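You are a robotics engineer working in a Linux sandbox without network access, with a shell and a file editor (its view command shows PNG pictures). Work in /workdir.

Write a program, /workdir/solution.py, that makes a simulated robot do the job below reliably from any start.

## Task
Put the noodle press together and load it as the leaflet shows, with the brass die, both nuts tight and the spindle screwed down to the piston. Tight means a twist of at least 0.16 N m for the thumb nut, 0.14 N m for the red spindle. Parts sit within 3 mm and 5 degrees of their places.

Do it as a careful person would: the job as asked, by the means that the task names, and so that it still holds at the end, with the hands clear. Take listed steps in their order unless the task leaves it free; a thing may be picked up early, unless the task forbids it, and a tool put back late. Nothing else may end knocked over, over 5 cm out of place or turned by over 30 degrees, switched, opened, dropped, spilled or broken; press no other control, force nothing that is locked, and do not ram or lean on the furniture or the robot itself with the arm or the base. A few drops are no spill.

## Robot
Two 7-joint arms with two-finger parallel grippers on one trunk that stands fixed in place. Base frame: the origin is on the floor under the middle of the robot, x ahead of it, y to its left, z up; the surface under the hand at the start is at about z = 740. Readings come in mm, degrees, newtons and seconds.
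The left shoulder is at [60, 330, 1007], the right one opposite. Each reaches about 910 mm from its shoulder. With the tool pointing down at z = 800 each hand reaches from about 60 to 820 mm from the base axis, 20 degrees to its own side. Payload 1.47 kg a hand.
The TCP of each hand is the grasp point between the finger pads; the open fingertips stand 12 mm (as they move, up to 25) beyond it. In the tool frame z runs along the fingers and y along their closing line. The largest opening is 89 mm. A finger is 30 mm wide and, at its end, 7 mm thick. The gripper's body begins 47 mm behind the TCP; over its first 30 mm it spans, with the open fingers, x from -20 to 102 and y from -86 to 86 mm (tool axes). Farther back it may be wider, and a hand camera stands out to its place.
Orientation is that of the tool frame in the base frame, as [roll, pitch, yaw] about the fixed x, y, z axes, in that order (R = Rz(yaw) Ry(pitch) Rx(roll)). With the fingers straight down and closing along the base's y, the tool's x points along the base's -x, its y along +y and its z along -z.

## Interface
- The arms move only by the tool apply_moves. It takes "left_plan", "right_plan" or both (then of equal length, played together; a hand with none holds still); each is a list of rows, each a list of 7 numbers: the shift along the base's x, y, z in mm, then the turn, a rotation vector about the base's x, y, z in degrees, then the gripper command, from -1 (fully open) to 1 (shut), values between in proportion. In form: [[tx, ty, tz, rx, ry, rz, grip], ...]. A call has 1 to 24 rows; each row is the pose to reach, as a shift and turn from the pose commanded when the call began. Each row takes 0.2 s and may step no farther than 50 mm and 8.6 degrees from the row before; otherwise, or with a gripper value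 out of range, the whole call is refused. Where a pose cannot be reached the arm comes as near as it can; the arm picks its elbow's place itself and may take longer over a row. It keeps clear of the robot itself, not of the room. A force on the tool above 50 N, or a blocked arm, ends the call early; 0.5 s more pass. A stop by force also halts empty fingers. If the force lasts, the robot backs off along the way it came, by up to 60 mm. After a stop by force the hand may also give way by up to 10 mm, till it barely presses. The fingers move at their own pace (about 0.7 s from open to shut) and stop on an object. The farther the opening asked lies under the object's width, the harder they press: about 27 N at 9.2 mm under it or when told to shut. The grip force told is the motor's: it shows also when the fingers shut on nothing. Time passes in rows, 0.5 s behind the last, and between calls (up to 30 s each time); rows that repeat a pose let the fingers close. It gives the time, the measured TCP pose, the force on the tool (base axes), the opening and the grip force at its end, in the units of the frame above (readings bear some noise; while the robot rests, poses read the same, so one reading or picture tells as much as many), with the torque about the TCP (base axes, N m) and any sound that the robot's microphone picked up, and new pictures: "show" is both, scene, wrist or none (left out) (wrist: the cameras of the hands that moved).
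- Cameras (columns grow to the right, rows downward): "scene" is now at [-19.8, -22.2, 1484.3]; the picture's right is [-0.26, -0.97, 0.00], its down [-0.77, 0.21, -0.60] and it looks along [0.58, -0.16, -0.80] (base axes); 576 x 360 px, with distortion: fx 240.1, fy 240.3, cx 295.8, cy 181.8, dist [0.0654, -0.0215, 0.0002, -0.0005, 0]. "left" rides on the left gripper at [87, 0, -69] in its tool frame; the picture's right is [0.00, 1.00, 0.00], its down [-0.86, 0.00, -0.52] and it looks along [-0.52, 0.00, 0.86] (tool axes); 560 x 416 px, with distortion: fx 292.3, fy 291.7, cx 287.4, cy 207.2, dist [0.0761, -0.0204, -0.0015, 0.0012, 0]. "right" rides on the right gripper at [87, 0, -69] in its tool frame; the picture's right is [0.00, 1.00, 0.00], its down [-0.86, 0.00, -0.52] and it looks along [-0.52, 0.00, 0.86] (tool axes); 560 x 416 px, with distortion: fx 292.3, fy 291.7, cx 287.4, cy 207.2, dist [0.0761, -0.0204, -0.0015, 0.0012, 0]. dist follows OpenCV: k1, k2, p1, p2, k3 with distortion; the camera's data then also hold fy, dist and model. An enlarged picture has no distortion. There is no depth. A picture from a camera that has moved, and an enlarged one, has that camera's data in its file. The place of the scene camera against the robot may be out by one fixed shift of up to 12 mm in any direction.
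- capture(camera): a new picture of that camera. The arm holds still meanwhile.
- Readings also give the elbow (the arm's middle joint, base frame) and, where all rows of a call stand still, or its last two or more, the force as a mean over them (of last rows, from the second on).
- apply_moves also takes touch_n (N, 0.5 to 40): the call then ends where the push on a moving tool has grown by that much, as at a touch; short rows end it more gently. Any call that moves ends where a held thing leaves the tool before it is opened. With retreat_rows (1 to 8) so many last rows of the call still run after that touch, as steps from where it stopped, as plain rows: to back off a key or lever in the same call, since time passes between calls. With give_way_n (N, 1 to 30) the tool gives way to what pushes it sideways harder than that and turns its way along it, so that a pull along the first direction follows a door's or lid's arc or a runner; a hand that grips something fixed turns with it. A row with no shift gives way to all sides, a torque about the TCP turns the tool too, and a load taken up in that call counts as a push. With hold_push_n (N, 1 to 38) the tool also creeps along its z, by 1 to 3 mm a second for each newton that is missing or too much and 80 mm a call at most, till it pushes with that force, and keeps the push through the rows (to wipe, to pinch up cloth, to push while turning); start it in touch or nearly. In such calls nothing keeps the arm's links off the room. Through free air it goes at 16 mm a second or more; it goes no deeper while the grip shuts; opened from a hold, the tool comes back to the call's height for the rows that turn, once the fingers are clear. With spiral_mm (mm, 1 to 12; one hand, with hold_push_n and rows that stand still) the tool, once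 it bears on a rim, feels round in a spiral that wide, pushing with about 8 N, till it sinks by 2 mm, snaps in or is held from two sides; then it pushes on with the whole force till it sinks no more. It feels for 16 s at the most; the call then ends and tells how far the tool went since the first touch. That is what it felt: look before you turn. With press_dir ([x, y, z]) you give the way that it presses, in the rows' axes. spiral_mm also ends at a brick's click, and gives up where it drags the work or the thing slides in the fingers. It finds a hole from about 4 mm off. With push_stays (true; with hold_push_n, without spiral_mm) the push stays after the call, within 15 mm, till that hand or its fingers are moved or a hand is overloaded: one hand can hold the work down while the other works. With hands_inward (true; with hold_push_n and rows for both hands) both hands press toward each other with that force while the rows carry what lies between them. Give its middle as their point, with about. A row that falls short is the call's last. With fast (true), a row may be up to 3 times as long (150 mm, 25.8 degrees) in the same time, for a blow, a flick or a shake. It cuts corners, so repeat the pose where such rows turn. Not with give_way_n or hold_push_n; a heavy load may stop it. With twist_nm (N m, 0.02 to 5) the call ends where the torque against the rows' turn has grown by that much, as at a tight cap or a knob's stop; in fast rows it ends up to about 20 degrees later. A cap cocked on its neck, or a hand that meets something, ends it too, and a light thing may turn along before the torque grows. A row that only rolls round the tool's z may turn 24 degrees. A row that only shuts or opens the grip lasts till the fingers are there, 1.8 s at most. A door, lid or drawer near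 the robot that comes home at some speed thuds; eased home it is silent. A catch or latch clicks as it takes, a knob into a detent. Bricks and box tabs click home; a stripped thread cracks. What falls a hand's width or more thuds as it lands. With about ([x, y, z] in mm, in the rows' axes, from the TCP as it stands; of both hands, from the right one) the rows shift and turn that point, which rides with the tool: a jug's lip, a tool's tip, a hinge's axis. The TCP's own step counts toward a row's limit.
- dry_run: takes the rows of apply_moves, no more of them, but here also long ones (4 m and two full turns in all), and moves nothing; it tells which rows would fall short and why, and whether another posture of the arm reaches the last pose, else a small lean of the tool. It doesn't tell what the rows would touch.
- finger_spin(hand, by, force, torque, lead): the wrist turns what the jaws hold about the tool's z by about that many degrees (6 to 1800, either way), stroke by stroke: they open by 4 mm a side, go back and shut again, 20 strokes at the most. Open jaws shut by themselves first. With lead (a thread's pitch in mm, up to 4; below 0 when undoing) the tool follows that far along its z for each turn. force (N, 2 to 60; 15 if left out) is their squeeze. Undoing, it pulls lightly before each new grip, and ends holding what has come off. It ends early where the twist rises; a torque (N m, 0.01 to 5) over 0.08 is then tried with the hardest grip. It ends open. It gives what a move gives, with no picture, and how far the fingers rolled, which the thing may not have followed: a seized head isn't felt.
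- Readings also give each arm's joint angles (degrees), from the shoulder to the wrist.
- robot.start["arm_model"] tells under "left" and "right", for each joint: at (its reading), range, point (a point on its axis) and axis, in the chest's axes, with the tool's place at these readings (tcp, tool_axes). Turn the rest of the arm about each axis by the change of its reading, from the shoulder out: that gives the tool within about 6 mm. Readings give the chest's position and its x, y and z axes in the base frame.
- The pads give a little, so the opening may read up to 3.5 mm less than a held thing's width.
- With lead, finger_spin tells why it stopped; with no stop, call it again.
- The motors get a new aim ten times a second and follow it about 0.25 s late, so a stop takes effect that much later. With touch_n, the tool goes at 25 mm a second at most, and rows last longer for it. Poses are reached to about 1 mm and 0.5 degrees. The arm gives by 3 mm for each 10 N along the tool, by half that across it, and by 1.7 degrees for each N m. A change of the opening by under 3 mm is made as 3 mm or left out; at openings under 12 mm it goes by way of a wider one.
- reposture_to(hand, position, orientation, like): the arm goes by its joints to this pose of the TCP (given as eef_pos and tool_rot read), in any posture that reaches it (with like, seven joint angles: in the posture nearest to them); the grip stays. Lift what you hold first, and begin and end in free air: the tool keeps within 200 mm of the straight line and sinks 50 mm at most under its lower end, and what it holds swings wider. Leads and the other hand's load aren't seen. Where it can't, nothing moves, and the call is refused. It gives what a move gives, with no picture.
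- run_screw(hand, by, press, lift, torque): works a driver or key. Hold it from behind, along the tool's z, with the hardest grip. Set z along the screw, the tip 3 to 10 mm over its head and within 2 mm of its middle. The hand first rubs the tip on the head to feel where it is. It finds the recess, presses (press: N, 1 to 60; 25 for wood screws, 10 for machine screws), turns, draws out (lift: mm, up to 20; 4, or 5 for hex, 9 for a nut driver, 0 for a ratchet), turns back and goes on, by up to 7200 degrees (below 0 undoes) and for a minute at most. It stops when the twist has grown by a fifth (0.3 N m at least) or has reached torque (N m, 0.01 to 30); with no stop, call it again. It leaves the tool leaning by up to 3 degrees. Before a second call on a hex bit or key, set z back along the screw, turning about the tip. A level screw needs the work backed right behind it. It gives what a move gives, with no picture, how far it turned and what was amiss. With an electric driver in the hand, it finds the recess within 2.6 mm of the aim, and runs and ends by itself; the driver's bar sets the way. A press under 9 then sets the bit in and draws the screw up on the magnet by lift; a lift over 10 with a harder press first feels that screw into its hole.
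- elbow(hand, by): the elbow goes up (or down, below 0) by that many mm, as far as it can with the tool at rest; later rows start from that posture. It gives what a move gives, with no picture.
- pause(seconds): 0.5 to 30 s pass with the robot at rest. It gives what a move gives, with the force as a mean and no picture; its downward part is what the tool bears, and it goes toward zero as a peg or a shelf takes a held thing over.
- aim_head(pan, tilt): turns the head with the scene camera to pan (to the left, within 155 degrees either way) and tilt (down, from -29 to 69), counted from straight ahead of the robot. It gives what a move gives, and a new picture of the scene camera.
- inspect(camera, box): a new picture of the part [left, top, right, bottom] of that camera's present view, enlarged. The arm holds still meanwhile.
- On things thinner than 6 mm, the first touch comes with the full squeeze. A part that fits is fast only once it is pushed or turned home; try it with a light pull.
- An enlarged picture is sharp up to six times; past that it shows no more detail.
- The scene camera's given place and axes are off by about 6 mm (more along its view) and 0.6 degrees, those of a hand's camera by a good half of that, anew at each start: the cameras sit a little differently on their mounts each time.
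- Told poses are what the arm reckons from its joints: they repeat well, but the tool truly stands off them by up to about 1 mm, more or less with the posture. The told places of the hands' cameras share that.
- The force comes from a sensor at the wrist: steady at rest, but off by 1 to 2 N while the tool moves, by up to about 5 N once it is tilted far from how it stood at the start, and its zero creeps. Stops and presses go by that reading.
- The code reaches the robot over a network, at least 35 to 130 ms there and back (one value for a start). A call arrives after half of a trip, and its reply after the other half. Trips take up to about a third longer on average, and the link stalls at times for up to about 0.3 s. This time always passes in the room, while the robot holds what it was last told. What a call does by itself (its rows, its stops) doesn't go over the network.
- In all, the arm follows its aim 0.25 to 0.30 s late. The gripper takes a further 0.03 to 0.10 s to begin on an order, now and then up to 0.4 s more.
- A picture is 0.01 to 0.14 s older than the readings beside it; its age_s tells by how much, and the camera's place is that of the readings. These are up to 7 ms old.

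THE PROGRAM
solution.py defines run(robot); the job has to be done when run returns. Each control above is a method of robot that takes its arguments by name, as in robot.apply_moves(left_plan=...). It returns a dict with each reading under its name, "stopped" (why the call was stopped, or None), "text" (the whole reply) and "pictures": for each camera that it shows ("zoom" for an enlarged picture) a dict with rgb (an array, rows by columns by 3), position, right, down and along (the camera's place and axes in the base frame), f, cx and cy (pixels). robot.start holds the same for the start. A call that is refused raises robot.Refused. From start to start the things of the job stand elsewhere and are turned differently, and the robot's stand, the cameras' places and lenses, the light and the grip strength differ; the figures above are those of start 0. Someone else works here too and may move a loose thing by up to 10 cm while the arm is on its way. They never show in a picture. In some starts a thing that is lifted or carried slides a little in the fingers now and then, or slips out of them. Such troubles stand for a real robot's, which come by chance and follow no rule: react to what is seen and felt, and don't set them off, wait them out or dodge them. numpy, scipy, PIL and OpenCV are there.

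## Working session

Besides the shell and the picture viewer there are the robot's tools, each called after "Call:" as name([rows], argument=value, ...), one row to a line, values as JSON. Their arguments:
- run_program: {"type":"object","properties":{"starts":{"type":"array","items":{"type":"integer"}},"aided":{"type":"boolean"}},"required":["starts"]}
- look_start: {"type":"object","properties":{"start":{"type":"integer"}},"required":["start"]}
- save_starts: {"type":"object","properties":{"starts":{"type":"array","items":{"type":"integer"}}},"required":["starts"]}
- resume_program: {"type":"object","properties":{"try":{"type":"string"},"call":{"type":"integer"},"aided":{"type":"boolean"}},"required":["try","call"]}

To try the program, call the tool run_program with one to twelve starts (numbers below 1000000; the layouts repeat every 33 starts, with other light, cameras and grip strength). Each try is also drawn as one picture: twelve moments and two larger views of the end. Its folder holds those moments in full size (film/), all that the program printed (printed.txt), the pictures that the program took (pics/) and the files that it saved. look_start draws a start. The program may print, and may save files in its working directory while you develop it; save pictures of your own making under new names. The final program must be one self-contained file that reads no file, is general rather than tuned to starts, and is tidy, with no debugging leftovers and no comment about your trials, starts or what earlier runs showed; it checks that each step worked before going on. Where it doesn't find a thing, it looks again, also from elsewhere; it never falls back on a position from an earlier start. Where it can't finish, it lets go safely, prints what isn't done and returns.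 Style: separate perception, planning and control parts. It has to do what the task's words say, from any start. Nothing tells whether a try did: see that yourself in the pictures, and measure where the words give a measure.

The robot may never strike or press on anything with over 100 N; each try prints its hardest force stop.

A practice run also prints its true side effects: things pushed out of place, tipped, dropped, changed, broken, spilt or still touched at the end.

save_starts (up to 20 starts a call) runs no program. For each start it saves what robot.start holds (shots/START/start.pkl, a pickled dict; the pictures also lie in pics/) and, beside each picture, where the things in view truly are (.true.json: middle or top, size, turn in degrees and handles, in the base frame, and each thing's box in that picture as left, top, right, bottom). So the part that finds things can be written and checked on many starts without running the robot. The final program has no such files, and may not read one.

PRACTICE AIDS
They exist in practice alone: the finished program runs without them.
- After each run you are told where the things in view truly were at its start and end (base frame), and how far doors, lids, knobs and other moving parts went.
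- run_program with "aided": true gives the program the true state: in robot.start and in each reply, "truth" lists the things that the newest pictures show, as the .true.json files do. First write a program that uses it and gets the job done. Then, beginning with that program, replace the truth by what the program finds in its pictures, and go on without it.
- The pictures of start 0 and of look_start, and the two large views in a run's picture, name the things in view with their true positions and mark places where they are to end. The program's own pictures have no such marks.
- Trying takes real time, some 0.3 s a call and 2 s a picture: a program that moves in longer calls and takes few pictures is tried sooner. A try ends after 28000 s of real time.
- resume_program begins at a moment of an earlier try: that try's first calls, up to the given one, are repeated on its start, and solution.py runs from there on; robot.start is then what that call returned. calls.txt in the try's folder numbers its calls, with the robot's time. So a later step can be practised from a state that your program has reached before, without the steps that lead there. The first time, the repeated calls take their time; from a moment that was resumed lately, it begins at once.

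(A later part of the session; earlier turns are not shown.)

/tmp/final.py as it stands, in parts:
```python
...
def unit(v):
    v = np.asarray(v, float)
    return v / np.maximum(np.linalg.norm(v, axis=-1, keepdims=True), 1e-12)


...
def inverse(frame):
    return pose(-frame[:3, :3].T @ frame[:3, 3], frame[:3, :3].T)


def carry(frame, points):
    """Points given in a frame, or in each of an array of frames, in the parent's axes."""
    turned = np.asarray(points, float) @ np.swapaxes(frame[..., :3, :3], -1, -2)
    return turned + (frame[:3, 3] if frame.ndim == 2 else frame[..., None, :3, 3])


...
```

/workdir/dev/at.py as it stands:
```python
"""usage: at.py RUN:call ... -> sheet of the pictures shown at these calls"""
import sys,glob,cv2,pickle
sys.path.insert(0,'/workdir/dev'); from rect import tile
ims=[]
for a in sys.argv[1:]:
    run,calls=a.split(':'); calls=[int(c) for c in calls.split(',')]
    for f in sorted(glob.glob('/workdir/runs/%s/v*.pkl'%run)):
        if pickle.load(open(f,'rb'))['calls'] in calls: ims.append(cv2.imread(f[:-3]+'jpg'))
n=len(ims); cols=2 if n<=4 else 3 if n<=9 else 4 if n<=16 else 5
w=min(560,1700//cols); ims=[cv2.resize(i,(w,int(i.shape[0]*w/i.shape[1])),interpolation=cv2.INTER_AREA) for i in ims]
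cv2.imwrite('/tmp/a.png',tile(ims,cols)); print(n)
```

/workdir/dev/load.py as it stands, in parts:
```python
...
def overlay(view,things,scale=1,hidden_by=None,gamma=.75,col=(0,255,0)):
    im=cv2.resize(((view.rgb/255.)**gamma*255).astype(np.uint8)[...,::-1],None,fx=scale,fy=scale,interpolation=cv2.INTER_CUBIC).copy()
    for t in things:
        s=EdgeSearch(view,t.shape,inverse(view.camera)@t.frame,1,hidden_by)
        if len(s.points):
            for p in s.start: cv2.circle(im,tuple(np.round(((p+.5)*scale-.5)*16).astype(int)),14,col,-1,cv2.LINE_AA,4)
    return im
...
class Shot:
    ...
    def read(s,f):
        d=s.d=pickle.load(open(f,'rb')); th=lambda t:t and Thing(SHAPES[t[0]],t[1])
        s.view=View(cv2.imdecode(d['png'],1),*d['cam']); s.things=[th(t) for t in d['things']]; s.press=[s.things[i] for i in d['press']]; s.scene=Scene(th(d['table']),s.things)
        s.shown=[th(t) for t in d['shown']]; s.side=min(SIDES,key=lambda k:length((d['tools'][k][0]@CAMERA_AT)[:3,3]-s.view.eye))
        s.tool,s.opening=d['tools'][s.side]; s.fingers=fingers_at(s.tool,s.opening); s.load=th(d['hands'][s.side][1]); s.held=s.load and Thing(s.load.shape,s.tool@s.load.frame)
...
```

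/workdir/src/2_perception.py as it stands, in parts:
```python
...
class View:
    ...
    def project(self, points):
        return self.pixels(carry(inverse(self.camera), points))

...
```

Call:
run_program(starts=[37,9,47,49,50,66,67,69,71,72,74,76], aided=true)

```text
start 37: the program ran to its end; ended at 1154 s after 615 calls; force stops 0; side effects: none; picture: runs/038_start37/film.png
truly, at the start (base frame, mm): noodle press stand middle [504.0, -104.0, 847.0], turned -101.0 degrees; noodle dish middle [340.0, -124.0, 759.0], turned 76.0 degrees; wooden cradle middle [600.0, 140.0, 748.0], turned -73.0 degrees; brass die middle [442.0, 169.0, 750.0], turned 133.0 degrees; steel barrel middle [368.0, -225.0, 775.0], turned 57.0 degrees; rice dough middle [347.0, -467.0, 769.0], turned 50.0 degrees; piston middle [626.0, -462.0, 757.0], turned -141.0 degrees; cross bar middle [600.0, -291.0, 749.0], turned 167.0 degrees; thumb nut middle [616.0, -190.0, 748.0], turned 168.0 degrees; thumb nut middle [598.0, -370.0, 748.0], turned 59.0 degrees; red spindle middle [371.0, -331.0, 756.0], turned -42.0 degrees; slotted steel die middle [486.0, 312.0, 750.0], turned -102.0 degrees; dough board middle [397.0, -448.0, 742.0], turned -79.0 degrees; spindle rest middle [517.0, -445.0, 755.0], turned -102.0 degrees; noodle press leaflet middle [793.0, -80.0, 873.0], turned -102.0 degrees
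truly, at the end (base frame, mm): noodle press stand middle [504.0, -103.0, 847.0], turned -101.0 degrees; noodle dish middle [504.0, -103.0, 783.0], turned 105.0 degrees; wooden cradle middle [504.0, -103.0, 824.0], turned -101.0 degrees; brass die middle [505.0, -103.0, 834.0], turned 107.0 degrees; steel barrel middle [505.0, -103.0, 872.0], turned 55.0 degrees; piston middle [504.0, -103.0, 907.0], turned -97.0 degrees; cross bar middle [504.0, -103.0, 936.0], turned -101.0 degrees; thumb nut middle [519.0, -25.0, 950.0], turned 165.0 degrees; thumb nut middle [489.0, -182.0, 950.0], turned 83.0 degrees; red spindle middle [504.0, -103.0, 957.0], turned -60.0 degrees
the thumb nut is tight at 0.31 N m
the thumb nut is tight at 0.35 N m
the spindle is tight at 0.55 N m
the press is put together and loaded
real 3005 cpu 107

start 9: the program ran to its end; ended at 1625 s after 880 calls; force stops 1, the hardest at 50 N; side effects: none; picture: runs/038_start9/film.png
truly, at the start (base frame, mm): noodle press stand middle [680.0, 150.0, 847.0], turned 91.0 degrees; noodle dish middle [504.0, 202.0, 759.0], turned 75.0 degrees; wooden cradle middle [667.0, 371.0, 748.0], turned 145.0 degrees; brass die middle [472.0, 389.0, 750.0], turned 27.0 degrees; steel barrel middle [697.0, -315.0, 775.0], turned 154.0 degrees; rice dough middle [509.0, 10.0, 766.0], turned 79.0 degrees; piston middle [574.0, -317.0, 757.0], turned 134.0 degrees; cross bar middle [640.0, -146.0, 749.0], turned -94.0 degrees; thumb nut middle [886.0, -66.0, 748.0], turned -154.0 degrees; thumb nut middle [862.0, 95.0, 748.0], turned 2.0 degrees; red spindle middle [713.0, -22.0, 756.0], turned 74.0 degrees; dough board middle [557.0, -206.0, 742.0], turned -87.0 degrees; spindle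 rest middle [736.0, -181.0, 755.0], turned -87.0 degrees
truly, at the end (base frame, mm): noodle press stand middle [670.0, 139.0, 847.0], turned 72.0 degrees; noodle dish middle [669.0, 140.0, 783.0], turned 158.0 degrees; wooden cradle middle [670.0, 139.0, 824.0], turned 72.0 degrees; brass die middle [670.0, 139.0, 834.0], turned 34.0 degrees; steel barrel middle [671.0, 139.0, 873.0], turned -99.0 degrees; rice dough middle [671.0, 138.0, 863.0], turned 138.0 degrees; piston middle [671.0, 140.0, 907.0], turned -128.0 degrees; cross bar middle [671.0, 139.0, 936.0], turned -108.0 degrees; thumb nut middle [645.0, 63.0, 950.0], turned -156.0 degrees; thumb nut middle [695.0, 215.0, 950.0], turned 51.0 degrees; red spindle middle [671.0, 139.0, 957.0], turned -175.0 degrees
setback: the right arm stopped: stopped in row 4 (right hand): the force on the tool passed its limit at 50 N (the readings are from after the stop); the commanded pose is now the measured one
the thumb nut is tight at 0.30 N m
the thumb nut is tight at 0.33 N m
setback: the spindle lies differently than seen before
the spindle is tight at 0.55 N m
the press is put together and loaded
real 4035 cpu 165

start 47: the program ran to its end; ended at 1121 s after 617 calls; force stops 0; side effects: none; picture: runs/038_start47/film.png
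truly, at the start (base frame, mm): noodle press stand middle [584.0, -109.0, 847.0], turned -88.0 degrees; noodle dish middle [427.0, -159.0, 759.0], turned 72.0 degrees; wooden cradle middle [666.0, 180.0, 748.0], turned 109.0 degrees; brass die middle [511.0, 110.0, 750.0], turned -99.0 degrees; steel barrel middle [789.0, -314.0, 775.0], turned -128.0 degrees; rice dough middle [359.0, -518.0, 766.0], turned -14.0 degrees; piston middle [360.0, -427.0, 757.0], turned -107.0 degrees; cross bar middle [531.0, -316.0, 749.0], turned -174.0 degrees; thumb nut middle [723.0, -52.0, 748.0], turned 43.0 degrees; thumb nut middle [395.0, -251.0, 748.0], turned -87.0 degrees; red spindle middle [540.0, -529.0, 756.0], turned -134.0 degrees; dough board middle [435.0, -445.0, 742.0], turned -98.0 degrees; spindle rest middle [615.0, -455.0, 755.0], turned -98.0 degrees; slotted steel die middle [533.0, 299.0, 750.0], turned -98.0 degrees
truly, at the end (base frame, mm): noodle press stand middle [584.0, -109.0, 847.0], turned -88.0 degrees; noodle dish middle [584.0, -109.0, 783.0], turned 129.0 degrees; wooden cradle middle [584.0, -108.0, 824.0], turned 92.0 degrees; brass die middle [585.0, -108.0, 834.0], turned -102.0 degrees; steel barrel middle [585.0, -108.0, 872.0], turned -82.0 degrees; piston middle [585.0, -108.0, 907.0], turned -73.0 degrees; cross bar middle [584.0, -108.0, 936.0], turned -89.0 degrees; thumb nut middle [581.0, -29.0, 950.0], turned 33.0 degrees; thumb nut middle [586.0, -189.0, 950.0], turned -78.0 degrees; red spindle middle [584.0, -108.0, 957.0], turned -174.0 degrees
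the thumb nut is tight at 0.29 N m
the thumb nut is tight at 0.33 N m
the spindle is tight at 0.53 N m
the press is put together and loaded
real 3039 cpu 97

start 49: the program ran to its end; ended at 1226 s after 663 calls; force stops 0; side effects: none; picture: runs/038_start49/film.png
truly, at the start (base frame, mm): noodle press stand middle [534.0, 25.0, 847.0], turned -87.0 degrees; noodle dish middle [390.0, 79.0, 759.0], turned -179.0 degrees; wooden cradle middle [573.0, 310.0, 748.0], turned -58.0 degrees; brass die middle [414.0, 261.0, 750.0], turned -161.0 degrees; steel barrel middle [304.0, -274.0, 775.0], turned -42.0 degrees; rice dough middle [729.0, -327.0, 766.0], turned -129.0 degrees; piston middle [490.0, -390.0, 757.0], turned 149.0 degrees; cross bar middle [412.0, -147.0, 749.0], turned -93.0 degrees; thumb nut middle [492.0, -220.0, 748.0], turned 87.0 degrees; thumb nut middle [364.0, -36.0, 748.0], turned 20.0 degrees; red spindle middle [355.0, -424.0, 756.0], turned 99.0 degrees; spindle rest middle [582.0, -314.0, 755.0], turned -92.0 degrees; dough board middle [401.0, -321.0, 742.0], turned -92.0 degrees
truly, at the end (base frame, mm): noodle press stand middle [535.0, 25.0, 847.0], turned -87.0 degrees; noodle dish middle [534.0, 25.0, 783.0], turned 141.0 degrees; wooden cradle middle [534.0, 25.0, 824.0], turned -87.0 degrees; brass die middle [534.0, 26.0, 834.0], turned 172.0 degrees; steel barrel middle [535.0, 26.0, 872.0], turned -9.0 degrees; rice dough middle [534.0, 28.0, 863.0], turned -87.0 degrees; piston middle [535.0, 27.0, 907.0], turned -158.0 degrees; cross bar middle [534.0, 24.0, 936.0], turned -87.0 degrees; thumb nut middle [539.0, -55.0, 950.0], turned 110.0 degrees; thumb nut middle [530.0, 105.0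, 950.0], turned 46.0 degrees; red spindle middle [534.0, 24.0, 957.0], turned 177.0 degrees
setback: the dish doesn't sit in its place
the thumb nut is tight at 0.29 N m
the thumb nut is tight at 0.31 N m
setback: the spindle lies differently than seen before
the spindle is tight at 0.49 N m
the press is put together and loaded
real 3249 cpu 107

start 50: the program ran to its end; ended at 1178 s after 637 calls; force stops 0; side effects: none; picture: runs/038_start50/film.png
truly, at the start (base frame, mm): noodle press stand middle [606.0, 147.0, 847.0], turned -86.0 degrees; noodle dish middle [564.0, 319.0, 759.0], turned -88.0 degrees; wooden cradle middle [719.0, 437.0, 748.0], turned 58.0 degrees; brass die middle [511.0, 415.0, 750.0], turned -85.0 degrees; steel barrel middle [590.0, -50.0, 775.0], turned -133.0 degrees; rice dough middle [645.0, -318.0, 766.0], turned 89.0 degrees; piston middle [738.0, 124.0, 757.0], turned 46.0 degrees; cross bar middle [671.0, -82.0, 749.0], turned 85.0 degrees; thumb nut middle [770.0, -63.0, 748.0], turned 80.0 degrees; thumb nut middle [504.0, 93.0, 748.0], turned -55.0 degrees; red spindle middle [557.0, -265.0, 759.0], turned 63.0 degrees; dough board middle [587.0, -241.0, 742.0], turned -88.0 degrees; slotted steel die middle [558.0, 509.0, 750.0], turned -88.0 degrees; spindle rest middle [766.0, -220.0, 755.0], turned -88.0 degrees
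truly, at the end (base frame, mm): noodle press stand middle [606.0, 147.0, 847.0], turned -86.0 degrees; noodle dish middle [605.0, 147.0, 783.0], turned -155.0 degrees; wooden cradle middle [606.0, 146.0, 824.0], turned -86.0 degrees; brass die middle [606.0, 146.0, 834.0], turned -137.0 degrees; steel barrel middle [606.0, 146.0, 872.0], turned -138.0 degrees; piston middle [607.0, 146.0, 907.0], turned 41.0 degrees; cross bar middle [606.0, 147.0, 936.0], turned 94.0 degrees; thumb nut middle [612.0, 67.0, 950.0], turned -38.0 degrees; thumb nut middle [600.0, 226.0, 950.0], turned 61.0 degrees; red spindle middle [606.0, 147.0, 957.0], turned -96.0 degrees
the thumb nut is tight at 0.32 N m
the thumb nut is tight at 0.29 N m
the spindle is tight at 0.55 N m
the press is put together and loaded
real 3125 cpu 113

start 66: the program ran to its end; ended at 1186 s after 626 calls; force stops 0; side effects: none; picture: runs/038_start66/film.png
truly, at the start (base frame, mm): noodle press stand middle [527.0, -68.0, 847.0], turned -38.0 degrees; noodle dish middle [409.0, 132.0, 759.0], turned -108.0 degrees; wooden cradle middle [597.0, 170.0, 748.0], turned 113.0 degrees; brass die middle [427.0, 242.0, 750.0], turned -3.0 degrees; steel barrel middle [350.0, 17.0, 775.0], turned -12.0 degrees; rice dough middle [606.0, -266.0, 766.0], turned 71.0 degrees; piston middle [326.0, -216.0, 757.0], turned -176.0 degrees; cross bar middle [430.0, -273.0, 749.0], turned -83.0 degrees; thumb nut middle [457.0, -500.0, 748.0], turned -42.0 degrees; thumb nut middle [326.0, -95.0, 748.0], turned -90.0 degrees; red spindle middle [296.0, -316.0, 756.0], turned 177.0 degrees; spindle rest middle [504.0, -440.0, 755.0], turned -100.0 degrees; dough board middle [325.0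, -423.0, 742.0], turned -100.0 degrees; slotted steel die middle [451.0, 316.0, 750.0], turned -100.0 degrees
truly, at the end (base frame, mm): noodle press stand middle [527.0, -68.0, 847.0], turned -38.0 degrees; noodle dish middle [527.0, -69.0, 783.0], turned -84.0 degrees; wooden cradle middle [527.0, -68.0, 824.0], turned 143.0 degrees; brass die middle [528.0, -68.0, 834.0], turned -56.0 degrees; steel barrel middle [527.0, -68.0, 873.0], turned -44.0 degrees; rice dough middle [527.0, -68.0, 863.0], turned 99.0 degrees; piston middle [528.0, -68.0, 907.0], turned -169.0 degrees; cross bar middle [527.0, -69.0, 936.0], turned 143.0 degrees; thumb nut middle [590.0, -117.0, 950.0], turned 49.0 degrees; thumb nut middle [463.0, -20.0, 950.0], turned -64.0 degrees; red spindle middle [527.0, -69.0, 957.0], turned -138.0 degrees
the thumb nut is tight at 0.33 N m
the thumb nut is tight at 0.32 N m
the spindle is tight at 0.58 N m
the press is put together and loaded
real 3131 cpu 96

start 67: the program ran to its end; ended at 1193 s after 654 calls; force stops 0; side effects: none; picture: runs/038_start67/film.png
truly, at the start (base frame, mm): noodle press stand middle [629.0, -6.0, 847.0], turned -89.0 degrees; noodle dish middle [601.0, 199.0, 759.0], turned 17.0 degrees; wooden cradle middle [783.0, 218.0, 748.0], turned 76.0 degrees; brass die middle [582.0, 326.0, 750.0], turned 0.0 degrees; steel barrel middle [747.0, -302.0, 775.0], turned 0.0 degrees; rice dough middle [490.0, -331.0, 771.0], turned -49.0 degrees; piston middle [475.0, -95.0, 757.0], turned 19.0 degrees; cross bar middle [592.0, -252.0, 749.0], turned -101.0 degrees; thumb nut middle [450.0, -179.0, 748.0], turned -20.0 degrees; thumb nut middle [725.0, -166.0, 748.0], turned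 46.0 degrees; red spindle middle [576.0, -433.0, 756.0], turned -29.0 degrees; dough board middle [469.0, -354.0, 742.0], turned -91.0 degrees; spindle rest middle [653.0, -350.0, 755.0], turned -100.0 degrees; slotted steel die middle [598.0, 406.0, 750.0], turned -100.0 degrees
truly, at the end (base frame, mm): noodle press stand middle [629.0, -6.0, 847.0], turned -89.0 degrees; noodle dish middle [629.0, -7.0, 783.0], turned -58.0 degrees; wooden cradle middle [630.0, -6.0, 824.0], turned 91.0 degrees; brass die middle [630.0, -6.0, 834.0], turned -74.0 degrees; steel barrel middle [631.0, -6.0, 873.0], turned 47.0 degrees; piston middle [632.0, -5.0, 907.0], turned -55.0 degrees; cross bar middle [630.0, -6.0, 936.0], turned -89.0 degrees; thumb nut middle [631.0, -86.0, 950.0], turned 21.0 degrees; thumb nut middle [628.0, 74.0, 950.0], turned -19.0 degrees; red spindle middle [630.0, -6.0, 958.0], turned -109.0 degrees
setback: the fingers met something on their way to the cradle
setback: the cradle lies differently than seen before
the thumb nut is tight at 0.30 N m
the thumb nut is tight at 0.34 N m
the spindle is tight at 0.28 N m
the press is put together and loaded
real 3112 cpu 100

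start 69: the program ran to its end; ended at 1151 s after 660 calls; force stops 0; side effects: none; picture: runs/038_start69/film.png
truly, at the start (base frame, mm): noodle press stand middle [599.0, -52.0, 847.0], turned -11.0 degrees; noodle dish middle [474.0, 117.0, 759.0], turned -22.0 degrees; wooden cradle middle [638.0, 249.0, 748.0], turned 87.0 degrees; brass die middle [466.0, 255.0, 750.0], turned -114.0 degrees; steel barrel middle [383.0, -497.0, 775.0], turned -174.0 degrees; rice dough middle [752.0, -225.0, 766.0], turned 140.0 degrees; piston middle [576.0, -499.0, 757.0], turned -47.0 degrees; cross bar middle [443.0, -228.0, 749.0], turned -127.0 degrees; thumb nut middle [485.0, -524.0, 748.0], turned 89.0 degrees; thumb nut middle [422.0, -6.0, 748.0], turned -10.0 degrees; red spindle middle [617.0, -200.0, 756.0], turned -162.0 degrees; dough board middle [447.0, -390.0, 742.0], turned -94.0 degrees; spindle rest middle [628.0, -388.0, 755.0], turned -94.0 degrees
truly, at the end (base frame, mm): noodle press stand middle [599.0, -52.0, 847.0], turned -11.0 degrees; noodle dish middle [599.0, -51.0, 783.0], turned 13.0 degrees; wooden cradle middle [599.0, -51.0, 824.0], turned 169.0 degrees; brass die middle [598.0, -51.0, 834.0], turned -78.0 degrees; steel barrel middle [599.0, -51.0, 872.0], turned 174.0 degrees; piston middle [599.0, -51.0, 907.0], turned -3.0 degrees; cross bar middle [599.0, -51.0, 936.0], turned 169.0 degrees; thumb nut middle [678.0, -67.0, 950.0], turned 158.0 degrees; thumb nut middle [520.0, -37.0, 950.0], turned 1.0 degrees; red spindle middle [599.0, -51.0, 957.0], turned -43.0 degrees
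the thumb nut is tight at 0.29 N m
the thumb nut is tight at 0.28 N m
the spindle is tight at 0.48 N m
the press is put together and loaded
real 3080 cpu 94

start 71: the program ran to its end; ended at 1206 s after 666 calls; force stops 0; side effects: none; picture: runs/038_start71/film.png
truly, at the start (base frame, mm): noodle press stand middle [626.0, 206.0, 847.0], turned 108.0 degrees; noodle dish middle [408.0, 323.0, 759.0], turned 102.0 degrees; wooden cradle middle [525.0, 532.0, 748.0], turned 126.0 degrees; brass die middle [339.0, 419.0, 750.0], turned -11.0 degrees; steel barrel middle [436.0, 67.0, 775.0], turned -144.0 degrees; rice dough middle [417.0, -8.0, 766.0], turned 10.0 degrees; piston middle [461.0, 165.0, 757.0], turned 121.0 degrees; cross bar middle [838.0, 16.0, 749.0], turned -71.0 degrees; thumb nut middle [384.0, 194.0, 748.0], turned -34.0 degrees; thumb nut middle [607.0, 22.0, 748.0], turned 100.0 degrees; red spindle middle [682.0, -217.0, 756.0], turned -138.0 degrees; dough board middle [515.0, -178.0, 742.0], turned -77.0 degrees; spindle rest middle [686.0, -123.0, 755.0], turned -77.0 degrees; slotted steel die middle [340.0, 551.0, 750.0], turned -77.0 degrees
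truly, at the end (base frame, mm): noodle press stand middle [626.0, 206.0, 847.0], turned 108.0 degrees; noodle dish middle [626.0, 206.0, 783.0], turned 32.0 degrees; wooden cradle middle [627.0, 206.0, 824.0], turned 109.0 degrees; brass die middle [627.0, 206.0, 834.0], turned -52.0 degrees; steel barrel middle [627.0, 205.0, 872.0], turned -122.0 degrees; rice dough middle [627.0, 203.0, 863.0], turned 44.0 degrees; piston middle [628.0, 205.0, 907.0], turned 124.0 degrees; cross bar middle [627.0, 206.0, 936.0], turned -72.0 degrees; thumb nut middle [601.0, 282.0, 950.0], turned 1.0 degrees; thumb nut middle [651.0, 130.0, 950.0], turned 71.0 degrees; red spindle middle [627.0, 206.0, 957.0], turned -62.0 degrees
the thumb nut is tight at 0.30 N m
the thumb nut is tight at 0.28 N m
the spindle is tight at 0.58 N m
the press is put together and loaded
real 3190 cpu 128

start 72: the program ran to its end; ended at 1416 s after 821 calls; force stops 0; side effects: none; picture: runs/038_start72/film.png
truly, at the start (base frame, mm): noodle press stand middle [629.0, 20.0, 847.0], turned 155.0 degrees; noodle dish middle [435.0, -67.0, 759.0], turned -177.0 degrees; wooden cradle middle [630.0, 291.0, 748.0], turned -87.0 degrees; brass die middle [744.0, 197.0, 750.0], turned 28.0 degrees; steel barrel middle [546.0, -182.0, 775.0], turned 25.0 degrees; rice dough middle [431.0, -155.0, 766.0], turned 172.0 degrees; piston middle [709.0, -183.0, 757.0], turned -43.0 degrees; cross bar middle [546.0, -362.0, 749.0], turned -77.0 degrees; thumb nut middle [391.0, -260.0, 748.0], turned -119.0 degrees; thumb nut middle [804.0, -301.0, 748.0], turned 100.0 degrees; red spindle middle [704.0, -464.0, 756.0], turned -141.0 degrees; dough board middle [468.0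, -380.0, 742.0], turned -93.0 degrees; spindle rest middle [649.0, -375.0, 755.0], turned -93.0 degrees; slotted steel die middle [506.0, 369.0, 750.0], turned -93.0 degrees
truly, at the end (base frame, mm): noodle press stand middle [629.0, 20.0, 847.0], turned 155.0 degrees; noodle dish middle [630.0, 20.0, 783.0], turned 110.0 degrees; wooden cradle middle [629.0, 20.0, 824.0], turned -25.0 degrees; brass die middle [629.0, 20.0, 834.0], turned -17.0 degrees; steel barrel middle [629.0, 19.0, 872.0], turned -30.0 degrees; rice dough middle [630.0, 17.0, 863.0], turned 114.0 degrees; piston middle [629.0, 20.0, 907.0], turned -28.0 degrees; cross bar middle [629.0, 20.0, 936.0], turned -25.0 degrees; thumb nut middle [557.0, 53.0, 950.0], turned -75.0 degrees; thumb nut middle [702.0, -13.0, 950.0], turned 65.0 degrees; red spindle middle [629.0, 20.0, 957.0], turned 147.0 degrees
setback: the cradle slipped in the left hand
setback: the dough lies differently than seen before
the thumb nut is tight at 0.29 N m
the thumb nut is tight at 0.29 N m
setback: the spindle slipped in the right hand
setback: the spindle lies differently than seen before
setback: the fingers didn't close on the spindle
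setback: the spindle lies differently than seen before
the spindle is tight at 0.36 N m
the press is put together and loaded
real 3718 cpu 137

start 74: the program ran to its end; ended at 1169 s after 628 calls; force stops 0; side effects: none; picture: runs/038_start74/film.png
truly, at the start (base frame, mm): noodle press stand middle [554.0, -67.0, 847.0], turned -29.0 degrees; noodle dish middle [614.0, 97.0, 759.0], turned -93.0 degrees; wooden cradle middle [714.0, 308.0, 748.0], turned 135.0 degrees; brass die middle [506.0, 121.0, 750.0], turned 148.0 degrees; steel barrel middle [444.0, -271.0, 775.0], turned -40.0 degrees; rice dough middle [457.0, -191.0, 766.0], turned 41.0 degrees; piston middle [599.0, -222.0, 757.0], turned -99.0 degrees; cross bar middle [408.0, -537.0, 749.0], turned -33.0 degrees; thumb nut middle [370.0, -331.0, 748.0], turned -48.0 degrees; thumb nut middle [730.0, -405.0, 748.0], turned 160.0 degrees; red spindle middle [550.0, -346.0, 756.0], turned -86.0 degrees; dough board middle [387.0, -416.0, 742.0], turned -100.0 degrees; spindle rest middle [567.0, -432.0, 755.0], turned -100.0 degrees; slotted steel die middle [509.0, 324.0, 750.0], turned -100.0 degrees
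truly, at the end (base frame, mm): noodle press stand middle [554.0, -67.0, 847.0], turned -29.0 degrees; noodle dish middle [554.0, -68.0, 783.0], turned -76.0 degrees; wooden cradle middle [554.0, -68.0, 824.0], turned 151.0 degrees; brass die middle [554.0, -67.0, 834.0], turned 114.0 degrees; steel barrel middle [554.0, -67.0, 872.0], turned -63.0 degrees; rice dough middle [554.0, -67.0, 863.0], turned 58.0 degrees; piston middle [555.0, -68.0, 907.0], turned -88.0 degrees; cross bar middle [554.0, -68.0, 936.0], turned -29.0 degrees; thumb nut middle [484.0, -29.0, 950.0], turned -4.0 degrees; thumb nut middle [624.0, -106.0, 950.0], turned 164.0 degrees; red spindle middle [554.0, -68.0, 957.0], turned 126.0 degrees
setback: the fingers didn't close on the dish
setback: the dish lies differently than seen before
setback: the dish slipped in the left hand
the thumb nut is tight at 0.33 N m
the thumb nut is tight at 0.30 N m
the spindle is tight at 0.45 N m
the press is put together and loaded
real 2978 cpu 99

start 76: the program ran to its end; ended at 1307 s after 736 calls; force stops 0; side effects: none; picture: runs/038_start76/film.png
truly, at the start (base frame, mm): noodle press stand middle [672.0, 42.0, 847.0], turned -79.0 degrees; noodle dish middle [498.0, 27.0, 759.0], turned 60.0 degrees; wooden cradle middle [723.0, 346.0, 748.0], turned -80.0 degrees; brass die middle [584.0, 281.0, 750.0], turned 1.0 degrees; steel barrel middle [493.0, -193.0, 775.0], turned 2.0 degrees; rice dough middle [700.0, -469.0, 766.0], turned -19.0 degrees; piston middle [535.0, -472.0, 757.0], turned -82.0 degrees; cross bar middle [639.0, -231.0, 749.0], turned 28.0 degrees; thumb nut middle [510.0, -111.0, 748.0], turned 165.0 degrees; thumb nut middle [837.0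, -316.0, 748.0], turned -10.0 degrees; red spindle middle [604.0, -343.0, 756.0], turned 111.0 degrees; dough board middle [527.0, -389.0, 742.0], turned -94.0 degrees; spindle rest middle [707.0, -387.0, 755.0], turned -94.0 degrees; slotted steel die middle [576.0, 359.0, 750.0], turned -94.0 degrees
truly, at the end (base frame, mm): noodle press stand middle [672.0, 42.0, 847.0], turned -79.0 degrees; noodle dish middle [673.0, 42.0, 783.0], turned 26.0 degrees; wooden cradle middle [672.0, 42.0, 824.0], turned -79.0 degrees; brass die middle [673.0, 42.0, 834.0], turned 43.0 degrees; steel barrel middle [673.0, 43.0, 872.0], turned 18.0 degrees; piston middle [673.0, 44.0, 907.0], turned 40.0 degrees; cross bar middle [673.0, 41.0, 936.0], turned 101.0 degrees; thumb nut middle [657.0, 120.0, 950.0], turned 134.0 degrees; thumb nut middle [687.0, -37.0, 950.0], turned -44.0 degrees; red spindle middle [673.0, 41.0, 957.0], turned -64.0 degrees
setback: the fingers didn't close on the cradle
setback: the cradle lies differently than seen before
the thumb nut is tight at 0.31 N m
the thumb nut is tight at 0.29 N m
the spindle is tight at 0.51 N m
the press is put together and loaded
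real 3526 cpu 99
```

```bash
cd /workdir; grep -v " J \| err \|creep\|pull\|stroke \|first turn\|found\|== step" runs/038_start9/log.txt | awk '/STOP/{f=NR} {a[NR]=$0} END{for(i=1;i<=NR;i++) if(a[i]~/drag|calib|forward|stand exp/||(i>f-7&&i<f+6)) print a[i]}' | cut -c1-200; echo; grep -v " J \| err \|found\|== step" runs/038_start49/log.txt | sed -n 1,32p | cut -c1-140; echo; grep "stroke\|creep" runs/038_start66/log.txt | tail -5 | cut -c1-120;  grep "stroke\|creep" runs/038_start67/log.txt | tail -8 | cut -c1-120
```

```text
[18 38s] calibrated right [-3.01  5.04  3.11] [-0.27  0.16 -0.14] 0.50 [680.45 149.25 740.  ] 90.87
[28 62s] calibrated left [ 3.51 -0.5   2.22] [ 0.3   0.37 -0.26] 0.53 [680.46 150.72 740.  ] 91.39
[38 74s] forward thumb nut {} []
[38 74s] forward thumb nut {'spacing': 5} 30.56
[81 170s] drags [('right', ([-55.,   0.,   0.]), (1.0), (9.8)), ('right', ([-40.,   0.,   0.]), (0.9), (10.5)), ('right', ([-35., -20.,   0.]), (1.1), (11.5)), ('left', ([55.,  0.,  0.]), (2.0), (11.6
[87 213s] drag from [664.5 151.2 792.6] planned [664.83 150.72 792.48] [ 0.2 -0.1  0.8] [ 0.57 -0.   -0.82]
[88 217s] drag to [615.5 147.6 793.6] [18.   0.4 14. ]
[89 218s] drag to [600.9 149.7 793.7] [18.2 -0.6 13.3]
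[92 221s] stand expected [625.46 150.72 740.  ] 91.39
[105 247s] calibrated right [-3.52  4.75  3.23] [-0.29  0.27 -0.11] 0.47 [619.37 149.12 740.  ] 88.28
[105 247s] forward thumb nut {} 18.21
[132 312s] drag from [626.  149.9 792.1] planned [626.82 149.49 791.76] [-0.1  0.1  0.6] [ 0.71  0.   -0.71]
[134 315s] forward thumb nut {} 8.30
[155 358s] drag from [626.2 149.6 792. ] planned [626.82 149.49 791.76] [ 0.1 -0.3  0.4] [ 0.7   0.   -0.71]
[156 361s] drag to [687.4 159.6 794.1] [-19.4  -2.5  14.7]
[157 363s] drag to [695.1 157.  795.5] [-18.1   4.1  13.2]
[158 364s] drag to [695.1 156.6 795.6] [-19.    9.8  13.6]
[161 367s] stand expected [680.46 150.72 740.  ] 88.28
[172 386s] calibrated right [-2.86  5.5   3.4 ] [-0.24  0.15 -0.18] 0.50 [670.56 137.59 740.  ] 71.81
[776 1417s]    ease 3.20 [0.6  0.09 7.31] [ 0.15 -0.06 -0.02]
[777 1418s]    ease 3.30 [-0.8  -0.61  7.31] [ 0.07  0.01 -0.02]
[778 1419s]    ease 3.20 [0.3  0.19 8.01] [ 0.13 -0.05 -0.04]
[780 1420s] load [-0.1  -0.53 -0.18] [ 0.81 -0.29  0.95] 0.80 depth 10.50
[780 1420s] inserted 3.35
[780 1420s]    spiral from 1008.20
[781 1432s] STOP apply_moves stopped in row 2 (right hand): it sank and bears again, or is held from two sides; the commanded pose is now the measured one
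[781 1432s]    spiral to 1001.90
[783 1433s] load [ 1.42 -0.09 -2.42] [-2.09 -0.43  1.09] 0.86 depth 11.00
[784 1437s] lower left -0.16
[785 1437s] load [ 0.12  0.02 -0.07] [-0.24  0.15  0.24] 0.87 depth 11.00
[785 1437s] inserted 0.01

[17 40s] calibrated right [ 2.03 -2.64  6.92] [ 0.11 -0.06 -0.09] 0.57 [534.71  25.09 740.  ] 93.25
[28 67s] calibrated left [ 1.66 -2.96  5.17] [ 0.24 -0.01  0.09] 0.53 [534.58  25.32 740.  ] 92.99
[38 80s] head [ 1.01  7.12 10.93] [-0.11  0.31  0.2 ] [0.67, 0.67, 0.67]
[39 80s] plans dish [('Carry', (2.4), 'left', (0, -5, 180))]
[42 117s] look dish (([ 0.26, -1.94, -0.26]), 0.82, 2.04, 0.24, 0.0)
[47 124s] closed dish 5.70 26.8 push [ 0.  -0.2  0.1]
[49 126s] load [-1.67 -0.66  1.92] [ 0.8  -1.34 -0.05] 0.70 depth 12.00
[51 131s] load [-0.25 -0.47  0.22] [ 0.43 -0.27 -0.03] 0.62 depth 12.00
[52 131s] press [-0.35 -0.28  0.01] -0.05 0.65
[56 137s] lower left 0.15
[57 137s] load [-0.3  -0.15  0.39] [ 0.26 -0.18 -0.01] 0.64 depth 11.00
[57 137s] inserted -0.21
[60 140s] press [ 0.14  0.34 -0.17] 0.03 0.46
[61 140s] placed dish [-2.71  3.11  1.61] 4.70 0.81
[65 152s] press [-0.07 -0.31  0.83] 0.43 0.46
[66 152s] placed dish [-2.23  2.71  1.28] 4.76 0.78
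[69 161s] press [ 0.13  0.37 -0.81] -0.70 0.50
[70 161s] placed dish [-2.04  1.7   2.61] 4.74 0.87
[70 161s] PRINT setback: the dish doesn't sit in its place
[70 161s] plans dish [('Carry', (2.5), 'right', (0, 0, 0))]
[73 170s] look up there dish [-0.78 -0.38 -0.46] 0.87
[78 178s] closed dish 6.30 27.5 push [ 0.7 -0.1  0.2]
[80 180s] load [ 0.92 -1.02 -0.52] [-1.09 -1.11 -0.02] 0.79 depth 14.00
[82 183s] load [-0.09 -0.2   0.21] [0.3  0.05 0.  ] 0.84 depth 14.00
[83 183s] press [ 0.01 -0.52  0.27] 0.31 0.74
[87 189s] lower left -0.39
[88 189s] load [ 0.08 -0.11 -0.31] [ 0.05  0.01 -0.  ] 0.86 depth 14.00
[88 189s] inserted -0.17
[91 193s] press [-0.07  0.67  0.  ] 0.31 0.68
[92 193s] placed dish [0.07 0.08 0.04] 0.10 0.90
[92 193s] plans cradle [('Carry', (4.7), 'left', (0, -5, 180))]
[95 201s] look cradle (([-2.29, -0.57,  0.68]), 0.63, 1.51, 0.18, 0.0)

[615 1171s]    creep 178 z 994.80 [-0.51  0.19  0.3 ] twist 0.21
[616 1172s]    creep 179 z 994.80 [-0.21  0.19 -0.1 ] twist 0.23
[617 1173s]    creep 180 z 994.70 [-0.8  0.2 -0.2] twist 0.22
[618 1174s]    creep 181 z 994.70 [-0.8  0.2  0.1] twist 0.22
[619 1176s]    creep 182 z 994.70 [-0.8  0.2  0.3] twist 0.58
[598 1096s]    stroke 120 z 991.00 [4.93 3.1  1.1 ] twist 0.05
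[606 1110s]    stroke 120 z 989.00 [-3.83 -0.62  2.9 ] twist 0.04
[614 1125s]    stroke 120 z 988.80 [-0.31 -1.33  2.7 ] twist 0.04
[622 1139s]    stroke 120 z 987.00 [-1.12 -0.59  0.2 ] twist -0.01
[630 1154s]    stroke 120 z 985.20 [-0.56 -0.85  2.7 ] twist 0.00
[638 1168s]    stroke 120 z 984.30 [1.21 0.38 0.9 ] twist -0.00
[646 1182s]    stroke 84 z 982.80 [-0.59  0.48  0.4 ] twist -0.24
[647 1182s]    creep 86 z 982.80 [-0.49 -0.82  0.2 ] twist 0.28
```

```bash
cd /workdir; grep -v " J \| err \|found\|== step" runs/038_start9/log.txt | grep -B6 -A3 "passed its limit" | cut -c1-160 | head -14; echo; grep "stroke\|creep" runs/038_start66/log.txt | tail -32 | cut -c1-120 | awk '{print $3,$4,$6,$NF}' | tr '\n' ';'; echo; for s in 37 47 49 50 67 69 71 72 74 76 9; do echo $s $(grep "stroke\|creep" runs/038_start$s/log.txt | tail -9 | awk '{print substr($3,1,1) $4":"$NF}'); done; python3 dev/at.py 038_start49:42,49,51,57,61,82
```

```text
[105 247s] forward thumb nut {} 18.21
[109 267s] look thumb nut (([-0.49, -2.11,  0.08]), 0.92, 2.35, 0.55, 0.0)
[114 274s] closed thumb nut 29.70 28.1 push [-0.2  0.3 -0. ]
[116 276s] load [-0.   -0.79 -0.41] [-0.15 -0.15 -0.11] 0.90 depth 9.00
[119 284s] load [ 0.03  0.55 -0.07] [ 0.13 -0.56  0.1 ] 0.91 depth 9.00
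[132 312s] drag from [626.  149.9 792.1] planned [626.82 149.49 791.76] [-0.1  0.1  0.6] [ 0.71  0.   -0.71]
[133 313s] STOP apply_moves stopped in row 4 (right hand): the force on the tool passed its limit at 50 N (the readings are from after the stop); the commanded 
[133 313s] PRINT setback: the right arm stopped: stopped in row 4 (right hand): the force on the tool passed its limit at 50 N (the readings are from after the 
[134 315s] forward thumb nut {} 8.30
[137 325s] look thumb nut (([-1.06,  0.48, -0.01]), 0.79, 2.14, 0.55, 0.0)
[142 333s] closed thumb nut 28.70 27.5 push [-0.3 -0.1 -0.1]

stroke 180 979.00 0.04;stroke 180 978.10 -0.01;stroke 180 977.30 0.02;stroke 180 976.40 0.03;stroke 180 975.80 -0.01;stroke 180 975.70 0.03;stroke 180 974.50 0.04;stroke 180 974.10 0.03;stroke 180 972.90 0.02;stroke 180 972.10 0.02;stroke 180 972.40 0.01;stroke 72 972.00 -0.20;creep 74 972.00 0.20;creep 75 972.00 0.32;strokes right -5, 15.47;stroke 180 1006.60 0.02;stroke 180 1004.60 0.04;stroke 180 1003.50 0.03;stroke 180 1000.60 0.02;stroke 180 999.40 0.01;stroke 180 997.00 -0.03;stroke 171 994.80 -0.24;creep 173 994.80 0.21;creep 174 994.80 0.20;creep 175 994.80 0.24;creep 176 994.80 0.22;creep 177 994.80 0.25;creep 178 994.80 0.21;creep 179 994.80 0.23;creep 180 994.70 0.22;creep 181 994.70 0.22;creep 182 994.70 0.58;
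37 c175:0.21 c176:0.19 c177:0.21 c178:0.22 c179:0.20 c180:0.22 c181:0.21 c182:0.22 c183:0.55
47 c6:0.23 c6:0.21 c8:0.25 c8:0.24 c10:0.25 c10:0.24 c12:0.23 c12:0.25 c14:0.53
49 c88:0.24 c89:0.26 c90:0.24 c91:0.26 c92:0.25 c93:0.26 c94:0.25 c95:0.26 c96:0.49
50 c133:0.23 c134:0.25 c135:0.24 c136:0.26 c137:0.24 c138:0.26 c139:0.25 c140:0.26 c141:0.55
67 s120:0.01 s120:0.05 s120:0.04 s120:0.04 s120:-0.01 s120:0.00 s120:-0.00 s84:-0.24 c86:0.28
69 c191:0.22 c192:0.23 c2:0.25 c3:0.25 s4:0.24 c5:0.25 c6:0.26 c7:0.25 c8:0.48
71 c143:0.23 c144:0.23 c145:0.26 c146:0.24 c147:0.24 c148:0.26 c149:0.23 c150:0.26 c151:0.58
72 s120:-0.01 s120:-0.05 s95:-0.27 c97:0.23 c98:0.22 c99:0.24 c100:0.23 c101:0.21 c102:0.36
74 c22:0.23 c23:0.21 c24:0.25 c25:0.23 c26:0.25 c27:0.25 c28:0.24 c29:0.25 c30:0.45
76 s120:-0.04 s120:-0.07 s120:-0.03 s120:-0.01 s16:-0.25 c18:0.22 c19:0.23 c20:0.22 c21:0.51
9 c92:0.22 c93:0.22 c94:0.24 c95:0.23 c96:0.25 c97:0.24 c98:0.25 c99:0.23 c100:0.55
6
```

View /tmp/a.png

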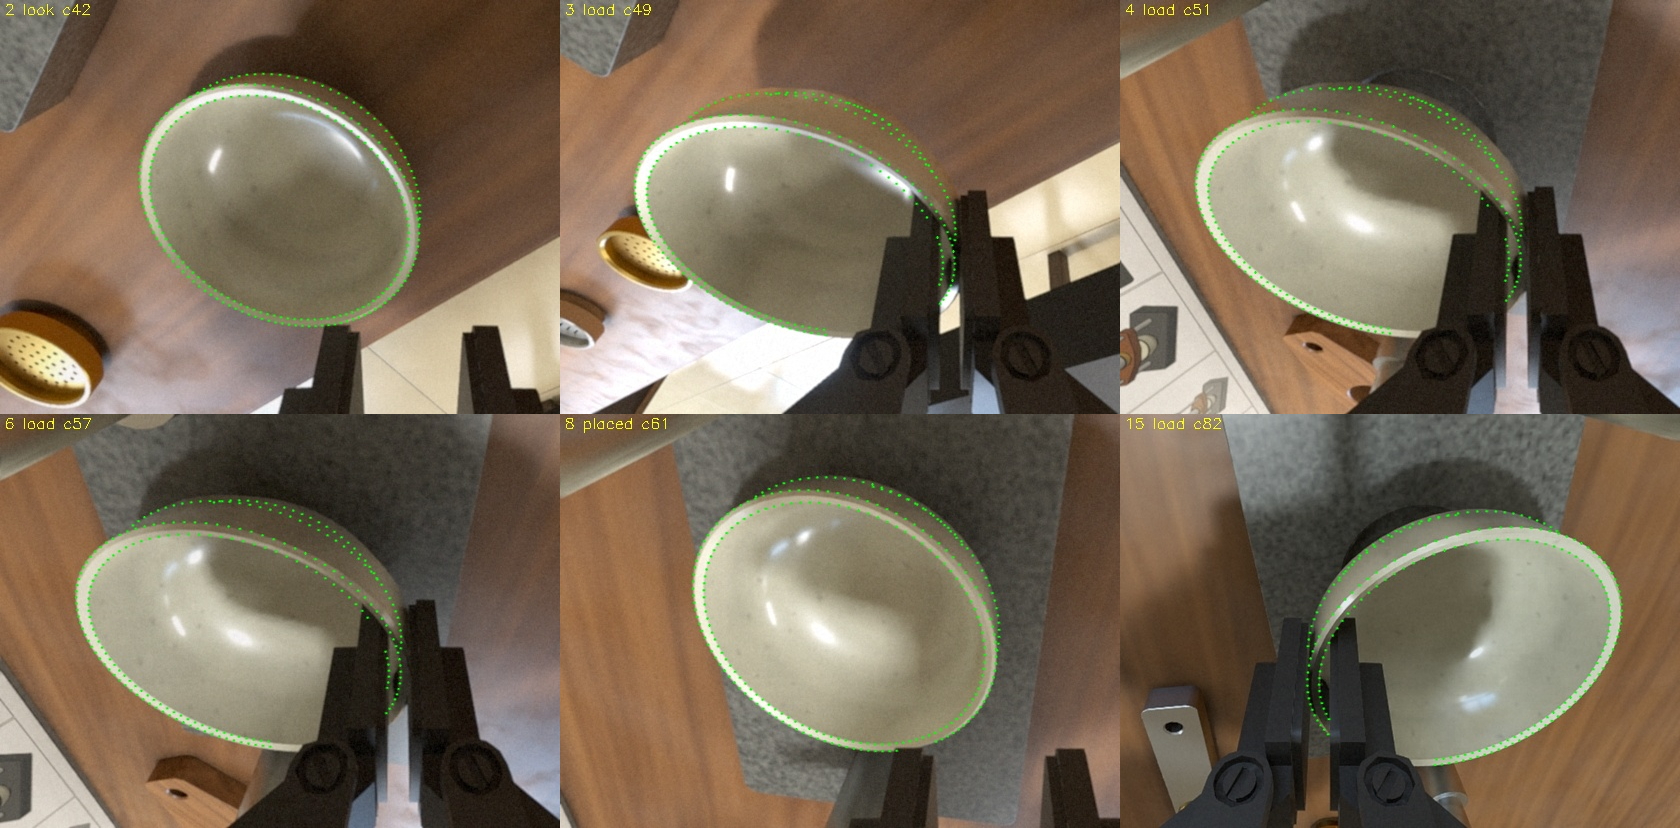

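```bash
cd /workdir; export OMP_NUM_THREADS=1; python3 dev/at.py 038_start9:90,159; cp /tmp/a.png /tmp/b.png; cat > /tmp/t.py <<'E'
exec(open('/workdir/dev/load.py').read())
ims=[]
for r,n in(('038_start49',4),('038_start49',15)):
    s=Shot(r,n); v=s.view; t=s.shown[0]; e=carry(inverse(t.frame),v.eye); d=unit(e*(1,1,0))
    p=v.project(carry(t.frame,d*44+Z*36)).astype(int)
    a=overlay(v,[t],4)[max(p[1]-50,0)*4:][:400,(p[0]-70)*4:(p[0]+70)*4]; ims.append(a)
cv2.imwrite('/tmp/a.png',np.vstack([np.hstack(ims),cv2.imread('/tmp/b.png')]))
E
python3 /tmp/t.py; grep "drag \|stand exp\|calibrated" runs/037_start9/log.txt runs/036_start42/log.txt runs/035_start9/log.txt | cut -d' ' -f3- | sed 's/calibrated.*\] 0/cal 0/' | cut -c1-110
```

```text
2
cal 0.50 [680.6  149.11 740.  ] 90.91
cal 0.51 [680.48 150.87 740.  ] 91.47
drag from [665.5 151.  792.8] planned [664.85 150.87 792.48] [-0.2 -0.3  0.6] [ 0.57 -0.   -0.82]
drag to [617.7 148.  793.8] [19.5  1.1 13.9]
drag to [600.2 149.1 794. ] [18.4 -1.7 13.8]
stand expected [625.48 150.87 740.  ] 91.47
cal 0.48 [618.9  149.24 740.  ] 89.82
drag from [626.4 149.3 792. ] planned [626.34 149.61 791.76] [0.5 0.1 0.1] [ 0.71  0.   -0.71]
drag to [686.  160.7 793.6] [-23.6  -5.2  15.5]
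drag to [699.9 156.  794.8] [-15.6   4.5  12.7]
drag to [699.5 152.9 794.6] [-12.3   7.7  13.9]
stand expected [680.48 150.87 740.  ] 89.82
cal 0.51 [677.13 140.23 740.  ] 85.55
drag from [664.6 149.5 793. ] planned [663.83 149.77 792.48] [-0.6  1.1  2.3] [ 0.57 -0.   -0.82]
drag to [621.4 147.3 794.1] [10.6 -1.1 17.4]
stand expected [624.46 149.77 740.  ] 91.21
cal 0.62 [646.44 146.41 740.  ] 89.62
drag from [654.1 148.6 792.1] planned [653.82 147.83 791.76] [-1.1  1.4  3.3] [ 0.7  -0.   -0.71]
drag to [681.  155.1 793.1] [-15.1  -4.5  16. ]
stand expected [679.46 149.77 740.  ] 89.62
cal 0.61 [661.74 151.3  740.  ] 83.84
```

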